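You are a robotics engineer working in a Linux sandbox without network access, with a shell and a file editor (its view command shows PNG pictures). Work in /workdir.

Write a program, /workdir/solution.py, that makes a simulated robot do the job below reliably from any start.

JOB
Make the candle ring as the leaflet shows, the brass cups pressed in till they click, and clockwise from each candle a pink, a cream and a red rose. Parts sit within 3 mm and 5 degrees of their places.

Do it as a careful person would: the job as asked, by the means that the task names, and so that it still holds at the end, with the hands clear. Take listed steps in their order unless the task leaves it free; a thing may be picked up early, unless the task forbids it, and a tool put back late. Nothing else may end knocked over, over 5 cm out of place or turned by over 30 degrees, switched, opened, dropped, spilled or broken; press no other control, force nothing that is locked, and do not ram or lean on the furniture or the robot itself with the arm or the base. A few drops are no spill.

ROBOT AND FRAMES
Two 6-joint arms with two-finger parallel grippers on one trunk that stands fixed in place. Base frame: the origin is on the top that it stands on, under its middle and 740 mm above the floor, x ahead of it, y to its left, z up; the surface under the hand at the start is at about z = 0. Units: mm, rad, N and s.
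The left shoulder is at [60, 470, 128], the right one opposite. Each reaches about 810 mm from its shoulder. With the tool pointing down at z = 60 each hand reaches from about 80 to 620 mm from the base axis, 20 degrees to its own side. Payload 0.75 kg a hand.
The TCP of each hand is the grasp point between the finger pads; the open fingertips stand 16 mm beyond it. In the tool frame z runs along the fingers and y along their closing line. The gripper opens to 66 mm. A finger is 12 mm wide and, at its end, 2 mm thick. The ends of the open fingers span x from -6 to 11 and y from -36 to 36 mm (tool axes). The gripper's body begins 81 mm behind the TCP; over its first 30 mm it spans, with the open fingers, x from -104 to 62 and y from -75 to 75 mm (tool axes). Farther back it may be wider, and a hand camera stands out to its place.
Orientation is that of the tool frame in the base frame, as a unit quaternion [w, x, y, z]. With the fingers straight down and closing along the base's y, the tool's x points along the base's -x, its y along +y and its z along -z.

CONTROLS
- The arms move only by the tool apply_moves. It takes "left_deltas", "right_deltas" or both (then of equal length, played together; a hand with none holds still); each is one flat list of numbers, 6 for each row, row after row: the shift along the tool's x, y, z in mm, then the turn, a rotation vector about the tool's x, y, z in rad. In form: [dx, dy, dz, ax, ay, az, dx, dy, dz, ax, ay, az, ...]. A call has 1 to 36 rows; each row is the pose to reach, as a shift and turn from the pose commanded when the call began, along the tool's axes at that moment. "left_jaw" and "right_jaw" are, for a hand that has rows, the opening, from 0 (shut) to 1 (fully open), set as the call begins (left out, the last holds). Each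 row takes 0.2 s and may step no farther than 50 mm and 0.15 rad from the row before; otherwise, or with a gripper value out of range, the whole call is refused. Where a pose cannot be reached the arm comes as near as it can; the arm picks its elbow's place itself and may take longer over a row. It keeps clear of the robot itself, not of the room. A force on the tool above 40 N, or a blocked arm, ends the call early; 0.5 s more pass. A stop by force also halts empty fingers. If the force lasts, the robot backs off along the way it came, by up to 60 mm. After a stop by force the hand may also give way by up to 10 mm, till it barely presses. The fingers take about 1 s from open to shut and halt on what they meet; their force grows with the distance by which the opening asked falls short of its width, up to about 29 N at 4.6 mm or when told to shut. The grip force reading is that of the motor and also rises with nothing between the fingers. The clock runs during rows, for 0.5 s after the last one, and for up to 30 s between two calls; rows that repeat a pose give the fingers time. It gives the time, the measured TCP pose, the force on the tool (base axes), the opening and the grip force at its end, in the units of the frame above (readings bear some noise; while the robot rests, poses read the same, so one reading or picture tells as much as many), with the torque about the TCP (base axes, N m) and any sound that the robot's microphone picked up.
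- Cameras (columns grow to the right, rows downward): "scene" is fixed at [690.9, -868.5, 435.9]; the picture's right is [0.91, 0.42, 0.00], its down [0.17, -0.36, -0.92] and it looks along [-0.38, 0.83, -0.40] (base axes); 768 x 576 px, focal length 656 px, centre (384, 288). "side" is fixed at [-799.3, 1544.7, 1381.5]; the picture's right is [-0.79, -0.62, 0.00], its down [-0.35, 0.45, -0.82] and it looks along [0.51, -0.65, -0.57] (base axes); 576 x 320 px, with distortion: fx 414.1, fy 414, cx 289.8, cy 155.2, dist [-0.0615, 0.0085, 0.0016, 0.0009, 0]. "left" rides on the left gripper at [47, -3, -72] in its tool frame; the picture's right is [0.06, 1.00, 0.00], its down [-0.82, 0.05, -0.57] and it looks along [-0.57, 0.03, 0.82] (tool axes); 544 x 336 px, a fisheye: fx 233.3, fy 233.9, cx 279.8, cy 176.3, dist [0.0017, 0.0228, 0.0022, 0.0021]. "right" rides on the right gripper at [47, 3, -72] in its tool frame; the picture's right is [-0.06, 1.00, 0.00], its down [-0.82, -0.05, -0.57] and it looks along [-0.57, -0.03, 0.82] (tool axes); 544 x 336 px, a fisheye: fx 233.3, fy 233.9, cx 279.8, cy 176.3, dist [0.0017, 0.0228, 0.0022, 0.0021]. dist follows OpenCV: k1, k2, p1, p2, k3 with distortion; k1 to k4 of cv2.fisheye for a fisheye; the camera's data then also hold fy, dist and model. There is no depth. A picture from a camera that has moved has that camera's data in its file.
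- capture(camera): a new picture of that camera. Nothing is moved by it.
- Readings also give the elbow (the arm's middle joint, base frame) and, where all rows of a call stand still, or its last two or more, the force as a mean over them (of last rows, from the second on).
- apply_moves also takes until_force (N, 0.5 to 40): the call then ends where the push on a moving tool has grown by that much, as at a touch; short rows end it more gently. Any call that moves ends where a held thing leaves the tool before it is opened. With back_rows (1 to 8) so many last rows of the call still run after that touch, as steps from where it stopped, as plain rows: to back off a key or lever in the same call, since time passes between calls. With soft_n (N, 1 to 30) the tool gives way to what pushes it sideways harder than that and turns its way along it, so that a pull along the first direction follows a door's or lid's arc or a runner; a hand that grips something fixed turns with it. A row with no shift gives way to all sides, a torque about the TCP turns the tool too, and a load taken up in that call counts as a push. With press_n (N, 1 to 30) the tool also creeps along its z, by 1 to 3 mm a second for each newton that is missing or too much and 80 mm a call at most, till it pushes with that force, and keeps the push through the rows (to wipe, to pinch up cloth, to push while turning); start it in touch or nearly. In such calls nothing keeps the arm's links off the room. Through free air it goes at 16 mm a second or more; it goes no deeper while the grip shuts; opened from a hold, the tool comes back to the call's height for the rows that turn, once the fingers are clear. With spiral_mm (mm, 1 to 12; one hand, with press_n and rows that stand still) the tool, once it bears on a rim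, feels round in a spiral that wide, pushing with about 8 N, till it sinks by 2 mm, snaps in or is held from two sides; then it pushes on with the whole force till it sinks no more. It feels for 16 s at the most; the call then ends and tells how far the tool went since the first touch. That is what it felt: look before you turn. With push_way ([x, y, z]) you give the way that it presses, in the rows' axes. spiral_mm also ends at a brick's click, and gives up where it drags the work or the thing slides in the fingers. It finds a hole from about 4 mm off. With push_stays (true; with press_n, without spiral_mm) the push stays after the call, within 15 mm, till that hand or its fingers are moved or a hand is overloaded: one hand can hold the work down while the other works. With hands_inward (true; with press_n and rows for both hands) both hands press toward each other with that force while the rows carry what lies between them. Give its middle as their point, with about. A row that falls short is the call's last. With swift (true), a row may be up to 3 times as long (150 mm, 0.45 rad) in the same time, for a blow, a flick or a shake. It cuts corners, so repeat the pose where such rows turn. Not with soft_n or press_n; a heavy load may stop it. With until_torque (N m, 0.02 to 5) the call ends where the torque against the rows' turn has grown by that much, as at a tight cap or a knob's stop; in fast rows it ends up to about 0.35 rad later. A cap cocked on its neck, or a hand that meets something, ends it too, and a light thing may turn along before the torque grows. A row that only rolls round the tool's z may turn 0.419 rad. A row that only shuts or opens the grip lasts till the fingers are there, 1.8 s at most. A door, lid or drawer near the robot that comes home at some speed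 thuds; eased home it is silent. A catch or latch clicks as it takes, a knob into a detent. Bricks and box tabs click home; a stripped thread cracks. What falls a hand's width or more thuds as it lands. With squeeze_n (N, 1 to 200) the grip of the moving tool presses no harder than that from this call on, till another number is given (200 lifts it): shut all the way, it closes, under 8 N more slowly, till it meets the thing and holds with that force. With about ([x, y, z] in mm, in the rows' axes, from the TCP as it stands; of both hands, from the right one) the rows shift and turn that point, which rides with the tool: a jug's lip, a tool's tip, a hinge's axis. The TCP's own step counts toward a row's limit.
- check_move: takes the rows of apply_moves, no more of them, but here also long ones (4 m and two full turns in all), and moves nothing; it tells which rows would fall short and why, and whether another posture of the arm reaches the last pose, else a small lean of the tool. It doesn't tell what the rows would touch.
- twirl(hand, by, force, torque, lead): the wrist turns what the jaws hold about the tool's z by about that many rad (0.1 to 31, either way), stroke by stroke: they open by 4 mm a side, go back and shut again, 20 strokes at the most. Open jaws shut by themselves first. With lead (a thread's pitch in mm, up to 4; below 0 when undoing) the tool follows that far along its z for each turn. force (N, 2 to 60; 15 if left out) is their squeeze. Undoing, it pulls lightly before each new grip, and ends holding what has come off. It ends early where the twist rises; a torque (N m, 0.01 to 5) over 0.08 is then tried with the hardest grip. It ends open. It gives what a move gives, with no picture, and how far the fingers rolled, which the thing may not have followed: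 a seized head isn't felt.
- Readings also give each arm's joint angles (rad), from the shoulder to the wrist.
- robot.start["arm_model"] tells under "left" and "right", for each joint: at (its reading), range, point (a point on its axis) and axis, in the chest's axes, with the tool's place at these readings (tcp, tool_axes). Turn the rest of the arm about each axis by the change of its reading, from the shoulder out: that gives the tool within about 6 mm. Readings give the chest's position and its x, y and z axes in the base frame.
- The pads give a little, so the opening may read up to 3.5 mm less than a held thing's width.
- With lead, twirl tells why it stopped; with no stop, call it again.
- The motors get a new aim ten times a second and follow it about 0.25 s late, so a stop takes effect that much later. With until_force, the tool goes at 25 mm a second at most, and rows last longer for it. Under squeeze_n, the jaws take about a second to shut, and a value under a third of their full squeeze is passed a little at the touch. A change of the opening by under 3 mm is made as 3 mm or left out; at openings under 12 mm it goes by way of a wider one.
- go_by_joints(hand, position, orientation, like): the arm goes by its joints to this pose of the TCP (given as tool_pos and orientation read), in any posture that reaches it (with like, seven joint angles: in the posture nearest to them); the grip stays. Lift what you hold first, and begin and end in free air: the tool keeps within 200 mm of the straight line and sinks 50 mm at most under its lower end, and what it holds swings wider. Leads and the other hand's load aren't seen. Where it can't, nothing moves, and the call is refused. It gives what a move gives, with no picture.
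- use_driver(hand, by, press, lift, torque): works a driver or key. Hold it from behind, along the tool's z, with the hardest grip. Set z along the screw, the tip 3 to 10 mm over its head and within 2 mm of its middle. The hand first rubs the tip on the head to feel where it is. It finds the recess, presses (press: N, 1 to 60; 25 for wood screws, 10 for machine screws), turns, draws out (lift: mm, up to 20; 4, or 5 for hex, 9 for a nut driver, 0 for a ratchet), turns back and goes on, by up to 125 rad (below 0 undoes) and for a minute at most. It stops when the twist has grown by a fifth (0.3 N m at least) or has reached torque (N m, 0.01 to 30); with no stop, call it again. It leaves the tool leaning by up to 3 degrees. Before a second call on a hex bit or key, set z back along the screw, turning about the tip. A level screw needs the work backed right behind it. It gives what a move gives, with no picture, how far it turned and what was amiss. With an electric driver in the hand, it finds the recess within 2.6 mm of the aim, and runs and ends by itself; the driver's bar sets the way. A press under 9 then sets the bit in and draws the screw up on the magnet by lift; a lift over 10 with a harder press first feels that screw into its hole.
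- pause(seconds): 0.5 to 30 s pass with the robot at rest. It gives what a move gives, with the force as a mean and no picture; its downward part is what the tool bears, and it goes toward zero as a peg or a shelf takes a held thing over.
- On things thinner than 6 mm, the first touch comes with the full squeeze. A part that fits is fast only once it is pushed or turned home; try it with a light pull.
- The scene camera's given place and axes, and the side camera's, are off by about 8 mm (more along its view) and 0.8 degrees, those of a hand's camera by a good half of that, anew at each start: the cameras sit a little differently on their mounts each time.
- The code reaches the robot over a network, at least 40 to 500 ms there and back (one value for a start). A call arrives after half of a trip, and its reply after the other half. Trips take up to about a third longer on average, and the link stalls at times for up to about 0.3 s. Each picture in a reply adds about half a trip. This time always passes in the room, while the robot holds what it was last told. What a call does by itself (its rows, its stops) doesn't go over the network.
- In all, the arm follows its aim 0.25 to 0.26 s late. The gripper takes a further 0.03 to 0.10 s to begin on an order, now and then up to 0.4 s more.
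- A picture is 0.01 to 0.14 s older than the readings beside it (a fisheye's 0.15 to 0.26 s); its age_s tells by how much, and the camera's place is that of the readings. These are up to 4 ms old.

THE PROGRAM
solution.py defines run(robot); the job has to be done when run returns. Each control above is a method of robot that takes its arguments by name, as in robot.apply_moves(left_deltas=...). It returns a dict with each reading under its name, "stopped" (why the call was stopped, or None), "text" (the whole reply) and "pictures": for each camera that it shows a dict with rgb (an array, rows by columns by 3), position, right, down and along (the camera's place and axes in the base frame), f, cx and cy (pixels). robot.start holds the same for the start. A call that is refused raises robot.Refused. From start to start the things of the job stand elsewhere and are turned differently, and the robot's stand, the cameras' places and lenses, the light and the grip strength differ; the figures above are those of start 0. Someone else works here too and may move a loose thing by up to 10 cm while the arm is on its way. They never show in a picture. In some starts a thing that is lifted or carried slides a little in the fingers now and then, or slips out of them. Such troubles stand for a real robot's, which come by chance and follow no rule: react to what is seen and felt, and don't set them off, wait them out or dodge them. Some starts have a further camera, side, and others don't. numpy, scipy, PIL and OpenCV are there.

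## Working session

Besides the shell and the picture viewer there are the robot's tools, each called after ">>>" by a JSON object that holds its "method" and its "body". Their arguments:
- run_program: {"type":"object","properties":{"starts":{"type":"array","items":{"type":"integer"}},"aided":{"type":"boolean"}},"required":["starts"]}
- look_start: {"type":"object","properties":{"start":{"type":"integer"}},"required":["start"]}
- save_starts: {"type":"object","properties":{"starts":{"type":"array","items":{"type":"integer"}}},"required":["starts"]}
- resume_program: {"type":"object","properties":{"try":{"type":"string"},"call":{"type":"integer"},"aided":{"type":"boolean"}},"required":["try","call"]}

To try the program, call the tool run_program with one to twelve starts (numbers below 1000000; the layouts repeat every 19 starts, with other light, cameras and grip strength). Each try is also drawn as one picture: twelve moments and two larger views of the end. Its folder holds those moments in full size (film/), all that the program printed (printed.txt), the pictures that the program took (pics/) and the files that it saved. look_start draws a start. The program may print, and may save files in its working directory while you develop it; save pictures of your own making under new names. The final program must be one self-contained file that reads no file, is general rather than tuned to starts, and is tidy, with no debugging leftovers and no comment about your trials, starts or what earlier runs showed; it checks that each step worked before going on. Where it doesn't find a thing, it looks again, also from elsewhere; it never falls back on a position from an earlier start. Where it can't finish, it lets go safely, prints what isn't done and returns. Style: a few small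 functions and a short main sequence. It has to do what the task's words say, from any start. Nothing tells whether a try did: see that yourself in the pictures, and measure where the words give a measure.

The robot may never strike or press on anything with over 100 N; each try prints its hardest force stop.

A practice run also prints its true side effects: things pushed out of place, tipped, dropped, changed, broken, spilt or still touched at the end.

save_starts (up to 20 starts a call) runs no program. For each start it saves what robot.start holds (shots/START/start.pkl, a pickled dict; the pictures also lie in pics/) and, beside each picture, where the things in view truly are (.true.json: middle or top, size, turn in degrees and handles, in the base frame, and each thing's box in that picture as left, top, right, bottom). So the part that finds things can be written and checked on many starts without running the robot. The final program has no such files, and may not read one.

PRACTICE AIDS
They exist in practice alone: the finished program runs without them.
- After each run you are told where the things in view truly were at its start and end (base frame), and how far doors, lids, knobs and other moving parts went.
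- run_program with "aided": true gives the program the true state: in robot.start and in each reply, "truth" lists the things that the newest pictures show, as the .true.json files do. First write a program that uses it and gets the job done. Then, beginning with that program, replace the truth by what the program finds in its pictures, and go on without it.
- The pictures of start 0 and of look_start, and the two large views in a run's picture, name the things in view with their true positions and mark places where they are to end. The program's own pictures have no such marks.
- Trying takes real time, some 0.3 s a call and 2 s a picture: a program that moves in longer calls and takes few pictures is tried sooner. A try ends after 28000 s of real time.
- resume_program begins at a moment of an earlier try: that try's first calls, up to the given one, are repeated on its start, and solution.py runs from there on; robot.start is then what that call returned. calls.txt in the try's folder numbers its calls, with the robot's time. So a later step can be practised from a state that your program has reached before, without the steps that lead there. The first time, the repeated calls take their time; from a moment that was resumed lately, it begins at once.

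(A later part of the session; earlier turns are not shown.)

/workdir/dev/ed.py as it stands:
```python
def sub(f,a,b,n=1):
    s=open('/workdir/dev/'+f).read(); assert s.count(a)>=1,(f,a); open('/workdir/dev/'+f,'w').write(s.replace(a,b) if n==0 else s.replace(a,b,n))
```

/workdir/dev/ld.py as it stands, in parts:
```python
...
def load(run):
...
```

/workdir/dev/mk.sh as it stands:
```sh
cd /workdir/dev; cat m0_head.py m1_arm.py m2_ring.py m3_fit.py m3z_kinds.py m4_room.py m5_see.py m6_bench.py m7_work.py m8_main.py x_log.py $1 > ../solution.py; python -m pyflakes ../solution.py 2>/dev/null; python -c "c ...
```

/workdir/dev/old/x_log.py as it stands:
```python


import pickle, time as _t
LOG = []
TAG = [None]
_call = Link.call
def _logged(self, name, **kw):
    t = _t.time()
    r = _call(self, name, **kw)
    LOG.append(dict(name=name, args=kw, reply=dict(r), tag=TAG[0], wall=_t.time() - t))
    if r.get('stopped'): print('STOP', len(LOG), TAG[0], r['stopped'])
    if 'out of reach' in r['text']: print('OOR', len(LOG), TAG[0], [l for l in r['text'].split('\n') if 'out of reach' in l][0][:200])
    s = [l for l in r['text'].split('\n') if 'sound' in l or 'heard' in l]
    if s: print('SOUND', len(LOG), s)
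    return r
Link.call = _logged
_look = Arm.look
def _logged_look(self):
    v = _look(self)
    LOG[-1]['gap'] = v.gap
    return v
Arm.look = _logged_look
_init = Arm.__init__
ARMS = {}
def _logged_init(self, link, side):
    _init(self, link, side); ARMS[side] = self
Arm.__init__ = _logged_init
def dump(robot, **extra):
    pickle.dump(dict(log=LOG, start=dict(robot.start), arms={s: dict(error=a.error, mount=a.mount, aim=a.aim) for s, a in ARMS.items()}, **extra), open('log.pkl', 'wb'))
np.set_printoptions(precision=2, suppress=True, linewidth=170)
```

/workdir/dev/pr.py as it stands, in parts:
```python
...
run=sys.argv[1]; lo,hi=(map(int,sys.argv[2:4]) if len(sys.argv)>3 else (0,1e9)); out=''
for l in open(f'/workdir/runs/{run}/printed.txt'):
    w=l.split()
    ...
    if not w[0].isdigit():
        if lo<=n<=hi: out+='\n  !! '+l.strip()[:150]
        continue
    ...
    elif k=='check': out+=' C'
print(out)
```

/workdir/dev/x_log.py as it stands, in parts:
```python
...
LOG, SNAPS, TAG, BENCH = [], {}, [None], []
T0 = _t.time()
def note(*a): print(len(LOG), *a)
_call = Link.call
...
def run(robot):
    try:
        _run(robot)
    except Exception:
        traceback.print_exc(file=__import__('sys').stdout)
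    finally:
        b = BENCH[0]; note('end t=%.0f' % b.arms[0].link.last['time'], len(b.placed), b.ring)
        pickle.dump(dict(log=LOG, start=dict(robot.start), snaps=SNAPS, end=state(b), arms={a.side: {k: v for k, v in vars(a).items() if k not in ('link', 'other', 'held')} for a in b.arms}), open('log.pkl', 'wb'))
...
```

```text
536    ring 1 56789 [-0.17 -0.27 -0.05] miss [0.4 0.2 0.6 0.4 0.2]
541    ring 1 89ab56789 [0.16 0.03 0.09] miss [0.2 0.1 0.2 0.1 0.4 0.1 0.7 0.3 0.2]
541     measure [0.38 0.31] change [-0.65 -8.77 -2.16  0.38 -0.09 -0.01] held [16.47  2.3  16.92] 0.61
545    ring 1 0289ab [ 0.18 -0.11 -0.13] miss [0.  0.3 0.9 0.2 0.2 0.4]
550    ring 1 89a0289ab [0.16 0.31 0.19] miss [0.3 0.2 0.2 0.1 0.3 0.7 0.1 0.2 0.4]
550     measure [0.4  0.29] change [ -3.47 -15.02  -4.22   0.54  -0.24  -0.04] held [20.88  1.71 11.31] 0.61
553    ring 1 6789a [-0.35 -0.43  0.17] miss [0.2 0.3 0.3 1.2 0.4]
558    ring 1 089ab6789a [ 0.19  0.01 -0.06] miss [1.1 0.6 0.7 0.4 0.2 0.2 0.4 0.2 1.2 0.3]
558     measure [0.38 0.29] change [ -3.53 -12.92  -1.99   0.51  -0.31   0.04] held [20.55  0.96 14.26] 0.61
561    ring 1 6789a [ 0.11  0.55 -0.01] miss [0.3 0.1 0.5 0.5 0.3]
566    ring 1 0189ab6789a [0.23 0.03 0.06] miss [1.1 0.4 0.4 0.4 0.1 0.5 0.4 0.3 0.7 0.2 0.2]
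566     measure [0.35 0.38] change [ -2.97 -10.8    0.46   0.55  -0.32  -0.04] held [20.17  0.78 17.52] 0.61
Trouble: there is no place for a collar
Trouble: there is no place for a collar
Trouble: there is no place for a collar
Trouble: there is no place for a collar
Trouble: there is no place for a collar
Trouble: there is no place for a collar
Trouble: there is no place for a collar
Trouble: there is no place for a collar
Trouble: there is no place for a collar
Trouble: there is no place for a collar
Not done: the collar in hole 8
Not done: the red rose in hole 3
Not done: the red rose in hole 7
Not done: the red rose in hole 11
Not done: the cream rose in hole 2
Not done: the cream rose in hole 6
Not done: the cream rose in hole 10
Not done: the pink rose in hole 1
Not done: the pink rose in hole 5
Not done: the pink rose in hole 9
Not done: the candle in hole 0
Not done: the candle in hole 4
Not done: the candle in hole 8
576 end t=920 5 [308.61 -54.15  -0.01]

start 17: the program ran to its end; ended at 2117 s after 1907 calls; force stops 0; side effects: none; picture: runs/021_start17/film.png
truly, at the start (base frame, mm): moss ring middle [305.0, -55.0, 18.0], turned -90.0 degrees; leaf collar middle [201.0, -489.0, 8.0], turned -87.0 degrees; candle middle [373.0, -243.0, 61.0], turned -89.0 degrees; leaf collar middle [1.0, -216.0, 8.0], turned -152.0 degrees; candle middle [374.0, -311.0, 61.0], turned -89.0 degrees; leaf collar middle [223.0, -369.0, 8.0], turned -167.0 degrees; candle middle [375.0, -379.0, 61.0], turned -89.0 degrees; rose head middle [287.0, 215.0, 47.0], turned -90.0 degrees; rose head middle [440.0, 144.0, 22.0], turned 50.0 degrees; rose head middle [99.0, 103.0, 22.0], turned 176.0 degrees; rose head middle [78.0, -80.0, 22.0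], turned 5.0 degrees; rose head middle [431.0, 354.0, 22.0], turned -24.0 degrees; rose head middle [255.0, 401.0, 22.0], turned -173.0 degrees; rose head middle [328.0, 355.0, 22.0], turned -110.0 degrees; rose head middle [145.0, 266.0, 25.0], turned -96.0 degrees; rose head middle [185.0, 340.0, 26.0], turned -177.0 degrees
truly, at the end (base frame, mm): moss ring middle [308.0, -49.0, 18.0], turned -91.0 degrees; leaf collar middle [201.0, -489.0, 8.0], turned -87.0 degrees; candle middle [373.0, -243.0, 61.0], turned -89.0 degrees; leaf collar middle [403.0, -51.0, 44.0], turned 114.0 degrees; candle middle [374.0, -311.0, 61.0], turned -89.0 degrees; leaf collar middle [260.0, -131.0, 44.0], turned -79.0 degrees; candle middle [375.0, -379.0, 61.0], turned -89.0 degrees; rose head middle [287.0, 215.0, 47.0], turned -90.0 degrees; rose head middle [440.0, 144.0, 22.0], turned 50.0 degrees; rose head middle [99.0, 103.0, 22.0], turned 176.0 degrees; rose head middle [78.0, -80.0, 22.0], turned 5.0 degrees; rose head middle [431.0, 354.0, 22.0], turned -24.0 degrees; rose head middle [255.0, 401.0, 22.0], turned -173.0 degrees; rose head middle [328.0, 355.0, 22.0], turned -110.0 degrees; rose head middle [145.0, 266.0, 25.0], turned -96.0 degrees; rose head middle [185.0, 340.0, 26.0], turned -177.0 degrees
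e robot's body; short by 83.0 mm and 0.035 rad; no cl
1896    check [ 196.02 -483.27   22.81] right hand would fall short: row 7, 8 (row 7: the arm would meet the robot's body; short by 84.0 mm and 0.035 rad; no cl
1897    check [ 210.79 -491.76   27.78] right hand would fall short: row 7, 8 (row 7: the arm would meet the robot's body; short by 83.0 mm and 0.035 rad; no cl
1898    check [ 197.46 -484.81   23.48] right hand would fall short: row 7, 8 (row 7: the arm would meet the robot's body; short by 83.0 mm and 0.035 rad; no cl
1899    check [ 207.14 -486.23   27.27] right hand would fall short: row 7, 8 (row 7: the arm would meet the robot's body; short by 83.0 mm and 0.035 rad; no cl
1900    check [ 198.4  -484.2    23.92] right hand would fall short: row 7, 8 (row 7: the arm would meet the robot's body; short by 81.0 mm and 0.035 rad; no cl
1901    check [ 206.75 -485.58   27.07] right hand would fall short: row 7, 8 (row 7: the arm would meet the robot's body; short by 82.0 mm and 0.035 rad; no cl
1902    check [ 195.8  -482.13   22.26] right hand would fall short: row 7, 8 (row 7: the arm would meet the robot's body; short by 85.0 mm and 0.035 rad; no cl
1903    check [ 196.53 -484.05   23.14] right hand would fall short: row 7, 8 (row 7: the arm would meet the robot's body; short by 84.0 mm and 0.035 rad; no cl
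1904    check [ 209.21 -488.97   27.79] right hand would fall short: row 7, 8 (row 7: the arm would meet the robot's body; short by 83.0 mm and 0.035 rad; no cl
1905    check [ 212.32 -495.27   27.04] right hand would fall short: row 7, 8 (row 7: the arm would meet the robot's body; short by 83.0 mm and 0.035 rad; no cl
1906    check [ 197.46 -484.81   23.48] right hand would fall short: row 7, 8 (row 7: the arm would meet the robot's body; short by 83.0 mm and 0.035 rad; no cl
1907    check [ 207.14 -486.23   27.27] right hand would fall short: row 7, 8 (row 7: the arm would meet the robot's body; short by 83.0 mm and 0.035 rad; no cl
Trouble: no collar is in sight and reach
Not done: the collar in hole 8
Not done: the red rose in hole 3
Not done: the red rose in hole 7
Not done: the red rose in hole 11
Not done: the cream rose in hole 2
Not done: the cream rose in hole 6
Not done: the cream rose in hole 10
Not done: the pink rose in hole 1
Not done: the pink rose in hole 5
Not done: the pink rose in hole 9
Not done: the candle in hole 0
Not done: the candle in hole 4
Not done: the candle in hole 8
1907 end t=2098 5 [303.78 -51.61  -0.01]

start 18: the program ran to its end; ended at 3458 s after 2545 calls; force stops 0; side effects: none; picture: runs/021_start18/film.png
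truly, at the start (base frame, mm): moss ring middle [355.0, 95.0, 18.0], turned -90.0 degrees; leaf collar middle [265.0, -80.0, 8.0], turned -90.0 degrees; candle middle [500.0, -104.0, 61.0], turned -93.0 degrees; leaf collar middle [247.0, -203.0, 8.0], turned -59.0 degrees; candle middle [497.0, -172.0, 61.0], turned -93.0 degrees; leaf collar middle [172.0, -319.0, 8.0], turned -93.0 degrees; candle middle [493.0, -240.0, 61.0], turned -93.0 degrees; rose head middle [460.0, 446.0, 25.0], turned 64.0 degrees; rose head middle [272.0, 561.0, 22.0], turned -170.0 degrees; rose head middle [69.0, 325.0, 22.0], turned -93.0 degrees; rose head middle [360.0, 255.0, 27.0], turned 38.0 degrees; rose head middle [384.0, 544.0, 22.0], turned 5.0 degrees; rose head middle [307.0, 458.0, 47.0], turned -47.0 degrees; rose head middle [495.0, 207.0, 21.0], turned -22.0 degrees; rose head middle [93.0, 240.0, 22.0], turned 107.0 degrees; rose head middle [168.0, -24.0, 22.0], turned 59.0 degrees
truly, at the end (base frame, mm): moss ring middle [356.0, 95.0, 18.0], turned -90.0 degrees; leaf collar middle [310.0, 178.0, 44.0], turned -94.0 degrees; candle middle [500.0, -104.0, 61.0], turned -93.0 degrees; leaf collar middle [452.0, 95.0, 44.0], turned -83.0 degrees; candle middle [497.0, -172.0, 61.0], turned -93.0 degrees; leaf collar middle [308.0, 13.0, 44.0], turned 69.0 degrees; candle middle [493.0, -240.0, 61.0], turned -93.0 degrees; rose head middle [354.0, -2.0, 52.0], turned 61.0 degrees; rose head middle [259.0, 97.0, 52.0], turned -17.0 degrees; rose head middle [356.0, 191.0, 52.0], turned 122.0 degrees; rose head middle [440.0, 144.0, 52.0], turned 91.0 degrees; rose head middle [405.0, 179.0, 52.0], turned 56.0 degrees; rose head middle [440.0, 46.0, 52.0],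 turned 17.0 degrees; rose head middle [273.0, 142.0, 52.0], turned 41.0 degrees; rose head middle [404.0, 11.0, 52.0], turned 103.0 degrees; rose head middle [272.0, 50.0, 52.0], turned 179.0 degrees
  check [ 44.64 316.7   27.01] left hand would fall short: row 7, 8 (row 7: the arm would meet the robot's body; short by 69.0 mm and 0.0 rad; another 
2337    check [ 46.97 316.88  24.19] left hand would fall short: row 7 (row 7: the arm would meet the robot's body; short by 62.0 mm and 0.0 rad; another pos
2338    check [ 44.9  315.57  24.49] left hand would fall short: row 7 (row 7: the arm would meet the robot's body; short by 61.0 mm and 0.0 rad; another pos
2346    settle [-0.03  1.64 -1.03 -0.28  0.39  0.02]
2347     at [ 0.06  0.22 -1.8  -0.    0.   -0.  ] room 3.5 gap 48
2350     gap 35.3
2359     measure [0.59 0.65] change [ 0.25  0.75 -0.82 -0.01  0.02 -0.  ] held [23.53  0.4  11.17] 1.57
2364     hand_over right 3.4
2369     regrip [0.44] [ 1.38 -0.66  1.36 -0.02 -0.02  0.  ]
2372     hand_over left 41.0
2380     measure [0.51 0.74] change [ 2.19 -1.93  0.98 -0.06  0.   -0.  ] held [17.45 -1.21 21.93] 0.60
2383    ring 1 089 [0.27 1.26 1.03] miss [1.4 0.9 0.4]
2388    ring 1 0089 [-0.81  0.34 -0.72] miss [0.3 1.1 1.4 0.4]
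2388     measure [0.68 0.65] change [ 0.67  0.17  1.74 -0.01  0.06  0.02] held [18.98 -0.93 22.98] 0.60
2388     joint [0.48 0.71 0.54 0.74] change [-0.74  1.52  0.22  0.04  0.02 -0.  ]
2390     lag [-0.37  0.53 -0.92]
2391     lag [0.4  0.29 0.41]
2395     offset [0.54 0.6 ] [-0.55  0.57 -1.09] [-0.    0.01]
2401    ring 2 4808 [-0.01 -0.01 -0.02] miss [0.7 0.9 1.1 1.2]
2401     offset [0.9  0.87] [-2.14 -0.65 -1.71] [ 0.04 -0.01]
2401 == candle 0 t=3194 cpu=157 wall=2539 [357.42  97.61  -0.  ]
2401   ease [-3.  -1.5  0.  -2. ] [-inf -inf -inf  -2.]
2408   pick right [ 502.4  -101.69   61.  ] room 9.0 gap 38 shown [0.29 0.2 ] change [ 0.29  0.35  0.    0.   -0.    0.  ]
Trouble: a candle is not where it was
2536    ring 2 4404480484880808 [ 0.98 -1.29 -0.24] miss [0.6 0.4 0.7 0.7 1.2 0.5 0.3 1.2 0.9 1.3 0.9 0.4 0.4 1.1 0.6 1.2]
2536 plate white 0.71476334
2536 plate wood 0.29606417
2536 plate white 0.4583771
2536 loose candle [ 502. -102.   61.] 1.03; candle [ 500. -170.   61.] 1.00; candle [ 497. -238.   61.] 0.86;
2536 == candle 0 t=3420 cpu=176 wall=2692 [358.4   96.32  -0.01]
2536   ease [-3.  -1.5  0.  -2. ] [-inf -inf -inf  -2.]
2542   pick right [ 499.57 -170.04   61.09] room 9.0 gap 38 shown [0.38 0.17] change [-0.48  0.31  0.   -0.    0.   -0.  ]
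Trouble: a candle is not where it was
Not done: the candle in hole 0
Not done: the candle in hole 4
Not done: the candle in hole 8
2545 end t=3458 15 [358.4   96.32  -0.01]
```

```bash
cd /workdir/dev; python - <<'E'
from ed import sub
sub('x_log.py',"def note(*a): print(len(LOG), *a)","""NOTES = open('notes.txt', 'w', buffering=1); _print = print
def note(*a): _print(len(LOG), *a, file=NOTES)
def print(*a):
    _print(*a, file=NOTES)
    if 'Not done' not in a[0]: _print(len(LOG), *a)""")
sub('x_log.py',"        b = BENCH[0]; note(","        b = BENCH[0]; _print('placed', len(b.placed)); note(")
sub('pr.py',"for l in open(f'/workdir/runs/{run}/printed.txt'):","import os; n=0; f=f'/workdir/runs/{run}/notes.txt'\nfor l in open(f if os.path.exists(f) else f.replace('notes','printed')):")
sub('pr.py',"        if lo<=n<=hi: out+=","        if lo<=n<=hi and 'Not done' not in l: out+=")
sub('pr.py',"print(out)","print(re.sub(r'( C)+',lambda m:' C%d'%(len(m[0])//2),out))")
E
cat > tr.py <<'E'
# final truth of a run (aided): radial/tangential offsets and tilts
import pickle,sys,numpy as np
for run in sys.argv[1:]:
    D=pickle.load(open(f'/workdir/runs/{run}/log.pkl','rb')); T=[e['reply']['truth'] for e in D['log'] if e['reply'].get('truth')]
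    last=T[-1]; ring=[t for t in last if 'ring' in t['name']][0]; a0=np.radians(ring['yaw']+90); o=[]
    for t in last:
        d=np.array(t['centre'][:2])-ring['centre'][:2]
        if 80<np.hypot(*d)<110:
            k=np.round((np.arctan2(d[1],d[0])-a0)/(np.pi/6)); e=d-95*np.array([np.cos(a0+k*np.pi/6),np.sin(a0+k*np.pi/6)])
            o.append('%s%.0f:%.1fmm/%s'%(t['name'].split()[-1][:2],t['centre'][2],np.hypot(*e),t.get('tilt')))
    print(run,*o)
E
python tr.py 021_start2 021_start4 021_start5 021_start10 021_start18; python pr.py 021_start3 | cut -c1-260
```

```text
021_start2 co44:1.0mm/0 ca96:0.6mm/0 co44:1.7mm/0 ca96:1.0mm/0 co44:0.6mm/0 ca96:0.9mm/0 he52:1.5mm/4 he52:2.5mm/3 he52:1.8mm/4 he52:2.3mm/4 he52:1.0mm/4 he52:1.4mm/3 he52:0.0mm/0 he52:2.3mm/4 he52:2.3mm/4
021_start4 co44:0.6mm/0 ca96:0.0mm/0 co44:0.0mm/0 ca96:1.8mm/0 co44:0.9mm/0 ca96:1.4mm/0 he52:2.2mm/4 he52:2.8mm/4 he52:0.0mm/2 he52:2.0mm/4 he52:2.5mm/4 he52:1.5mm/4 he52:3.4mm/4 he52:2.3mm/4 he52:0.9mm/0
021_start5 co44:0.4mm/0 ca96:0.7mm/0 co44:0.3mm/0 ca96:0.4mm/0 co44:2.0mm/0 ca96:1.4mm/0 he52:2.3mm/4 he52:3.0mm/4 he52:1.6mm/2 he52:2.0mm/4 he52:2.1mm/4 he52:1.5mm/1 he52:2.4mm/4 he52:1.1mm/4 he52:1.0mm/4
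021_start10 co44:0.2mm/0 ca96:1.0mm/0 co44:0.4mm/0 ca96:0.6mm/0 co44:1.0mm/0 ca96:0.2mm/0 he52:1.9mm/4 he52:2.1mm/4 he52:0.4mm/0 he52:0.4mm/0 he52:1.5mm/4 he52:1.1mm/4 he52:2.3mm/4 he52:1.6mm/4 he52:2.5mm/4
021_start18 co44:1.7mm/0 co44:1.0mm/0 co44:0.6mm/0 he52:2.8mm/4 he52:2.8mm/4 he52:1.0mm/2 he52:2.3mm/4 he52:2.3mm/3 he52:2.3mm/3 he52:0.9mm/4 he52:1.8mm/4 he52:3.0mm/4

126 survey: 18 loose
126 cup 0: C1 pick r(237,-208,12) r9 s0.8 g26 M0.4/1 Hl7 Hr26 M0.5/2 M0.5/1J0.5/0 L3 L7 P8 P13 P18 ♪ P23 P28
197 cup 4: pick r(482,-189,13) r9 s0.8 g26 M0.5/2 T4 Hl7 Hr26 M0.5/2 M0.6/1J0.5/0 L3 L5 P8 P13 P18 ♪ P23 P28
269 cup 8: pick r(217,-383,13) r9 s0.8 g26 M0.7/1 M0.5/1J0.5/0 L3 L6 P8 P13 ♪ P18 P23
326 collar 0: C1 pick r(100,-230,8) r9 s0.7 g34 M0.7/2 L-0 L0 O1 O1
366 collar 4: C1 pick r(371,-506,7) r9 s0.7 g33 T2 M0.4/1 L0 L1 O2? O6?
410 collar 8: pick r(225,-509,8) r9 s0.7 g34 M0.5/2 L9 M0.5/2 L1 L1 O2 O1
468 red rose 3: pick l(105,103,21) r9 s0.8 g35 M0.6/3 Hr4 Hl42 M0.7/7 M0.8/2J0.7/1 L-3 L-1 O2 O4
545 red rose 7: C28 pick l(429,306,22) r9 s0.7 g36 M0.6/5 T-0 Hr4 Hl43 M0.7/7 M0.6/3J0.6/0 L-1 L-1 O3 O4
642 red rose 11: C28 pick l(8,173,22) r9 s0.8 g36 M0.6/3 T9 Hr4 Hl42 M0.7/3 M0.7/2J0.6/1 L-0 L-1 O1 O2
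738 cream rose 2: C97 pick l(297,415,20) r9 s0.0
  !! Trouble: a cream rose is not where it was
969 survey: 10 loose
969 cream rose 2: C12 pick l(317,507,19) r9 s0.7 g35 DOWN(140,45)
1007 cream rose 2: C108 pick l(140,45,24) r9 s0.5 g35 DOWN(140,46)
1143 cream rose 2: C128 pick l(140,46,24) r9 s0.5 g35 DOWN(140,45)
1301 cream rose 2: C133 pick l(140,45,23) r9 s0.5 g35 DOWN(140,45)
1463 cream rose 2: C127 pick l(140,45,23) r9 s0.5 g35 DOWN(141,45)
1620 cream rose 2: C127 pick l(141,45,24) r9 s0.5 g35 DOWN(141,45)
1777 cream rose 2: C131 pick l(141,45,23) r9 s0.5 g35 DOWN(140,44)
1937 cream rose 2: C134 pick l(140,44,23) r9 s0.5 g35 DOWN(140,46)
2101 cream rose 2: C131 pick l(140,46,23) r9 s0.5 g35 DOWN(139,45)
2261 cream rose 2: C130 pick l(139,45,23) r9 s0.5 g35 DOWN(141,45)
2421 cream rose 2: C123 pick l(141,45,23) r9 s0.5 g35 DOWN(140,45)
2574 cream rose 2: C131 pick l(140,45,23) r9 s0.5 g35 DOWN(140,45)
2735 cream rose 2: C129 pick l(140,45,23) r9 s0.5 g35 DOWN(140,44)
2894 cream rose 2: C131 pick l(140,44,22) r9 s0.5 g35 DOWN(141,45)
3055 cream rose 2: C130 pick l(141,45,23) r9 s0.5 g35 DOWN(141,45)
3214 cream rose 2: C134 pick l(141,45,23) r9 s0.5 g35 DOWN(141,44)
3381 end t=2151 9 [315.62 -47.98  -0.03]
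```

```bash
cd /workdir/dev; for s in 9 17; do python pr.py 021_start$s | cut -c1-330 | grep -v "survey:"; done
```

```text
126 cup 0: C1 pick r(122,-184,14) r9 s0.8 g26 M0.6/1 Hl7 Hr26 M0.6/1 M0.6/0J0.6/0 L1 L2 P8 ♪ P13 P18
200 cup 4: pick r(352,-436,13) r8 s0.8 g26 M0.6/1 T4 Hl7 Hr26 M0.6/1 M0.5/1J0.6/0 L3 L5 P8 P13 ♪ P18 P23
267 cup 8: pick r(542,-159,13) r9 s0.8 g26 M0.6/1 T0 Hl8 Hr26 M0.6/2 M0.5/2J0.5/0 L1 L5 P8 ♪ P13 P18
333 collar 0: C3 pick r(236,-198,8) r9 s0.7 g33 M0.7/2 L-1 L1 O2 O1
377 collar 4: C1 pick r(226,-379,9) r9 s0.7 g34 M0.7/2 L-1 L0 O1? O1?
426 collar 8: pick r(118,-37,8) r9 s0.7 g34 M0.7/2 L11 M0.7/2 L12 M0.6/1 L10 M0.5/1 L2 L-2 O5 O1?
511 red rose 3: pick l(340,265,65) r9 s0.8 g36 M0.7/5 M0.6/1J0.6/0 L-0 L-2 O3 O3
559 red rose 7: pick l(500,271,20) r9 s0.6 g36 M0.6/2 T-1 Hr4 Hl42 M0.5/1 M0.7/2J0.6/1 L0 L0 O3 O3
629 red rose 11: pick l(283,457,22) r4 s0.7 g35 M0.6/6 T-1 Hr4 Hl41 M0.5/4 M0.5/1J0.5/1 L-0 L-1 O3 O4
707 cream rose 2: C52 pick l(489,366,21) r9 s0.5 g35 DOWN(151,-18)
785 cream rose 2: C64 pick r(151,-18,23) r9 s0.7 g36 M0.7/2 M0.8/2J0.7/1 L0 L-2 O5 O3
908 cream rose 6: C51 pick l(205,435,19) r1 s0.6 C153
  !! Trouble: a cream rose is not where it was
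1252 cream rose 6: C11 pick l(205,435,22) r4 s0.6 C183
  !! Trouble: a cream rose is not where it was
1583 cream rose 6: C23 pick l(205,435,20) r2 s0.6 C153
  !! Trouble: a cream rose is not where it was
1895 cream rose 6: C14 pick l(205,435,22) r4 s0.6 C168
  !! Trouble: a cream rose is not where it was
2217 cream rose 6: C18 pick l(205,435,20) r2 s0.5 C67 STOP(the force on the tool passed its limit at 47 N (the readings)
  !! Trouble: the left arm stopped: stopped in row 5 (left hand): the force on the tool passed its limit at 47 N (the readings are from after the stop); th
2452 cream rose 6: C202 pick l(401,133,26) r-1 s0.4 g36 M0.5/8 T-2 Hr4 Hl41 M0.5/1 M0.5/2J0.6/3 L1 L-0 O2 O3
2723 cream rose 10: C200 pick l(200,434,23) r-2 s0.5 C208 ~ STOP(the force on the tool passed its limit at 40 N (the readings)
  !! Trouble: the left arm stopped: stopped in row 3 (left hand): the force on the tool passed its limit at 40 N (the readings are from after the stop); th
3277 cream rose 10: C255 pick l(200,434,21) r-4 s0.6 C214
  !! Trouble: a cream rose is not where it was
3758 end t=3429 11 [358.64  -2.6   -0.01]

126 cup 0: pick r(153,-207,14) r9 s0.8 g26 M0.5/0 Hl7 Hr26 M0.5/2 M0.5/1J0.4/1 L2 L6 P8 P13 P18 ♪ P23 P28
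189 cup 4: pick r(452,-374,13) r8 s0.8 g26 M0.6/1 T2 Hl7 Hr26 M0.5/2 M0.6/1J0.5/0 L2 L2 P8 P13 ♪ P18 P23
259 cup 8: pick r(521,-172,13) r9 s0.8 g26 M0.5/2 T-1 Hl7 Hr26 M0.5/2 M0.6/0J0.5/0 L2 L4 P8 P13 ♪ P18 P23
328 collar 0: C74 pick r(-3,-217,9) r9 s0.6 g34 M0.7/1 L-0 L-1 O1 O0
441 collar 4: C74 pick r(219,-371,8) r9 s0.6 g34 M0.2/2 L8 M0.6/2 L4 L15 t take that pose from this pos M0.5/3 T2 DOWN(139,-173)
580 collar 4: C73 pick l(139,-173,10) r9 s0.7 g34 M0.5/2 L1 L-1 O2? O2
692 collar 8: C73
  !! Trouble: no collar is in sight and reach
891 collar 8: C71
  !! Trouble: no collar is in sight and reach
1084 collar 8: C76
  !! Trouble: no collar is in sight and reach
1282 collar 8: C65
  !! Trouble: no collar is in sight and reach
1469 collar 8: C68
  !! Trouble: no collar is in sight and reach
1659 collar 8: C62
  !! Trouble: no collar is in sight and reach
1843 collar 8: C64
  !! Trouble: no collar is in sight and reach
1907 end t=2098 5 [303.78 -51.61  -0.01]
```

```bash
cd /workdir/dev; for s in 11 16 18; do python pr.py 021_start$s | cut -c1-300 | grep -v "survey:" | uniq; done
```

```text
126 cup 0: C7 pick r(273,-545,14) r9 s0.8 g26 M0.6/1 Hl7 Hr26 M0.5/1 M0.5/5J0.1/0 M0.5/5 M0.5/0J0.5/0 L1 L5 P8 P13 ♪ P18 P23
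217 cup 4: pick l(145,-85,13) r8 s0.0
  !! Trouble: a cup is not where it was
355 cup 4: C5 pick r(592,-277,12) r9 s0.8 g26 M0.5/2 T7 Hl6 Hr26 M0.5/1 M0.5/0J0.5/0 L2 L3 P8 P13 P18 ♪ P23 P28
427 cup 8: C7 pick l(186,-26,12) r9 s0.8 g26 M0.6/1 Hr7 Hl26 M0.6/2 M0.5/0J0.5/0 L2 L5 P8 ♪ P13 P18
506 collar 0: pick r(421,-532,8) r9 s0.7 g33 M0.3/2 L-1 L0 O1 O1
549 collar 4: C1 pick r(169,-166,8) r9 s0.7 g34 M0.3/2 L10 M0.4/2 L10 M0.6/1 L-1 L0 O4 O2
615 collar 8: pick r(147,-328,8) r9 s0.7 g33 M0.7/1 L9 M0.4/3 ~ L3 L13 M0.4/4 DOWN(166,0)
680 collar 8: pick l(166,0,10) r9 s0.6 g34 M0.3/1 L-1 L-1 O2? O1
723 red rose 3: C5 pick l(381,379,22) r9 s0.8 g36 M0.6/5 Hr4 Hl42 M0.6/4 Hr4 Hl42 M0.6/2
  !! Trouble: there is no place for a red rose
800 end t=1405 6 [355.56 -47.36   0.02]

126 cup 0: pick r(219,-217,13) r8 s0.8 g26 M0.5/1 Hl7 Hr26 M0.5/1 M0.5/0J0.5/0 L2 L6 P8 P13 P18 ♪ P23 P28
195 cup 4: pick r(564,-221,12) r9 s0.8 g26 M0.5/1 T3 Hl7 Hr26 M0.5/1 M0.5/0J0.5/0 L2 L4 P8 P13 ♪ P18 P23
261 cup 8: pick r(442,-263,14) r5 s0.8 g26 M0.1/4 M0.1/6 M0.2/4 Hl7 Hr26 M0.5/1 M0.5/1J0.5/0 L3 L5 P8 P13 ♪ P18 P23
341 collar 0: C36 pick r(222,-315,8) r9 s0.7 g33 M0.6/1 L11 M0.6/4 L-1 L0 O1? O1
432 collar 4: C1 pick r(89,-106,8) r9 s0.7 g33 M0.3/1 L1 L-0 O1 O1?
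480 collar 8: pick r(85,-327,9) r9 s0.3 C1 g33 M0.3/13 M0.2/10 M0.3/9 M0.3/9 M0.3/16 M0.3/14 M0.3/11
  !! Trouble: there is no place for a collar
576 end t=920 5 [308.61 -54.15  -0.01]

126 cup 0: pick r(399,-362,13) r8 s0.0 g0
  !! Trouble: the fingers missed a cup
261 cup 0: pick r(376,-271,22) r9 s0.2
  !! Trouble: a cup is not where it was
392 cup 0: pick r(472,-324,12) r9 s0.8 g26 M0.6/3 T1 Hl7 Hr26 M0.5/1 M0.5/0J0.5/0 L2 L5 P8 P13 ♪ P18 P23
455 cup 4: pick l(568,-18,13) r1 s0.6 ~ g25 M0.6/4 T1 Hr7 Hl26 M0.6/2 M0.5/0J0.5/0 L3 L7 P8 P13 P18 ♪ P23 P28
533 cup 8:
  !! Trouble: no cup is in sight and reach
659 cup 8: pick r(381,-285,12) r9 s0.8 g26 M0.6/1 T4 Hl7 Hr26 M0.6/1 M0.5/1J0.5/0 L3 L7 P8 P13 ♪ P18 P23
722 collar 0: pick l(250,-203,8) r9 s0.4 g34 T-6 M0.3/4 L9 M0.5/1 L1 L1 O2? O0
780 collar 4: pick r(175,-318,8) r9 s0.7 g34 M0.7/2 L-0 L0 O1? O1
827 collar 8: pick l(268,-79,8) r8 s0.7 g34 T-35
  !! Trouble: no free way for the left arm T-1 DOWN(115,75)
975 collar 8: C4 pick l(115,74,8) r9 s0.7 g34 M0.4/2 L0 L1 O1? O2
1028 red rose 3: pick l(478,439,22) r9 s0.7 g35 M0.6/1 T11 Hr4 Hl42 M0.6/1 M0.5/1J0.5/0 L-2 L-1 O2 O4
1095 red rose 7: pick l(488,190,21) r9 s0.7 g35 M0.6/4 T7 Hr4 Hl41 M0.5/5 M0.6/2J0.5/0 L-2 L-0 O3 O4
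1165 red rose 11: pick l(374,240,23) r-4 s0.4 ~ g36 M0.7/3 T12 Hr4 Hl42 M0.5/2 M0.5/2J0.5/1 L-0 L-1 O3 O4
1237 cream rose 2: pick l(110,245,19) r9 s0.7 g35 M0.5/1 Hr4 Hl42 M0.5/2 M0.6/2J0.6/2 L-0 L-0 O1 O4
1304 cream rose 6: pick l(269,579,20) r9 s0.6 g36 M0.5/1 Hr4 Hl42 M0.5/1 M0.7/3J0.5/3 ~ L1 L-0 O2 O4
1377 cream rose 10: pick l(386,528,19) r9 s0.5 g36 M0.5/1 Hr4 Hl42 M0.5/2 M0.6/3J0.5/3 L0 L1 O2 O4
1444 pink rose 1: C140 pick r(188,-35,22) r9 s0.3
  !! Trouble: a pink rose is not where it was
1726 pink rose 1: C212 pick l(291,445,48) r9 s0.7 g36 M0.6/2 Hr4 Hl41 M0.5/1 M0.6/2J0.5/1 L2 L2 O1 O2
2012 pink rose 5: C41 pick r(188,-35,22) r9 s0.3 g35 M0.5/2 Hl4 Hr42 M0.5/4 M0.8/2J0.6/1 L1 L0 O2 O2
2128 pink rose 9: C187 pick l(47,327,20) r-2 s0.6 C12 ~ g35 M0.6/1 Hr3 Hl41 M0.5/3 M0.7/2J0.5/2 L-1 L0 O1 O3
2401 candle 0: pick r(502,-102,61) r9 s0.2
  !! Trouble: a candle is not where it was
2536 candle 0: pick r(500,-170,61) r9 s0.2
  !! Trouble: a candle is not where it was
2545 end t=3458 15 [358.4   96.32  -0.01]
```

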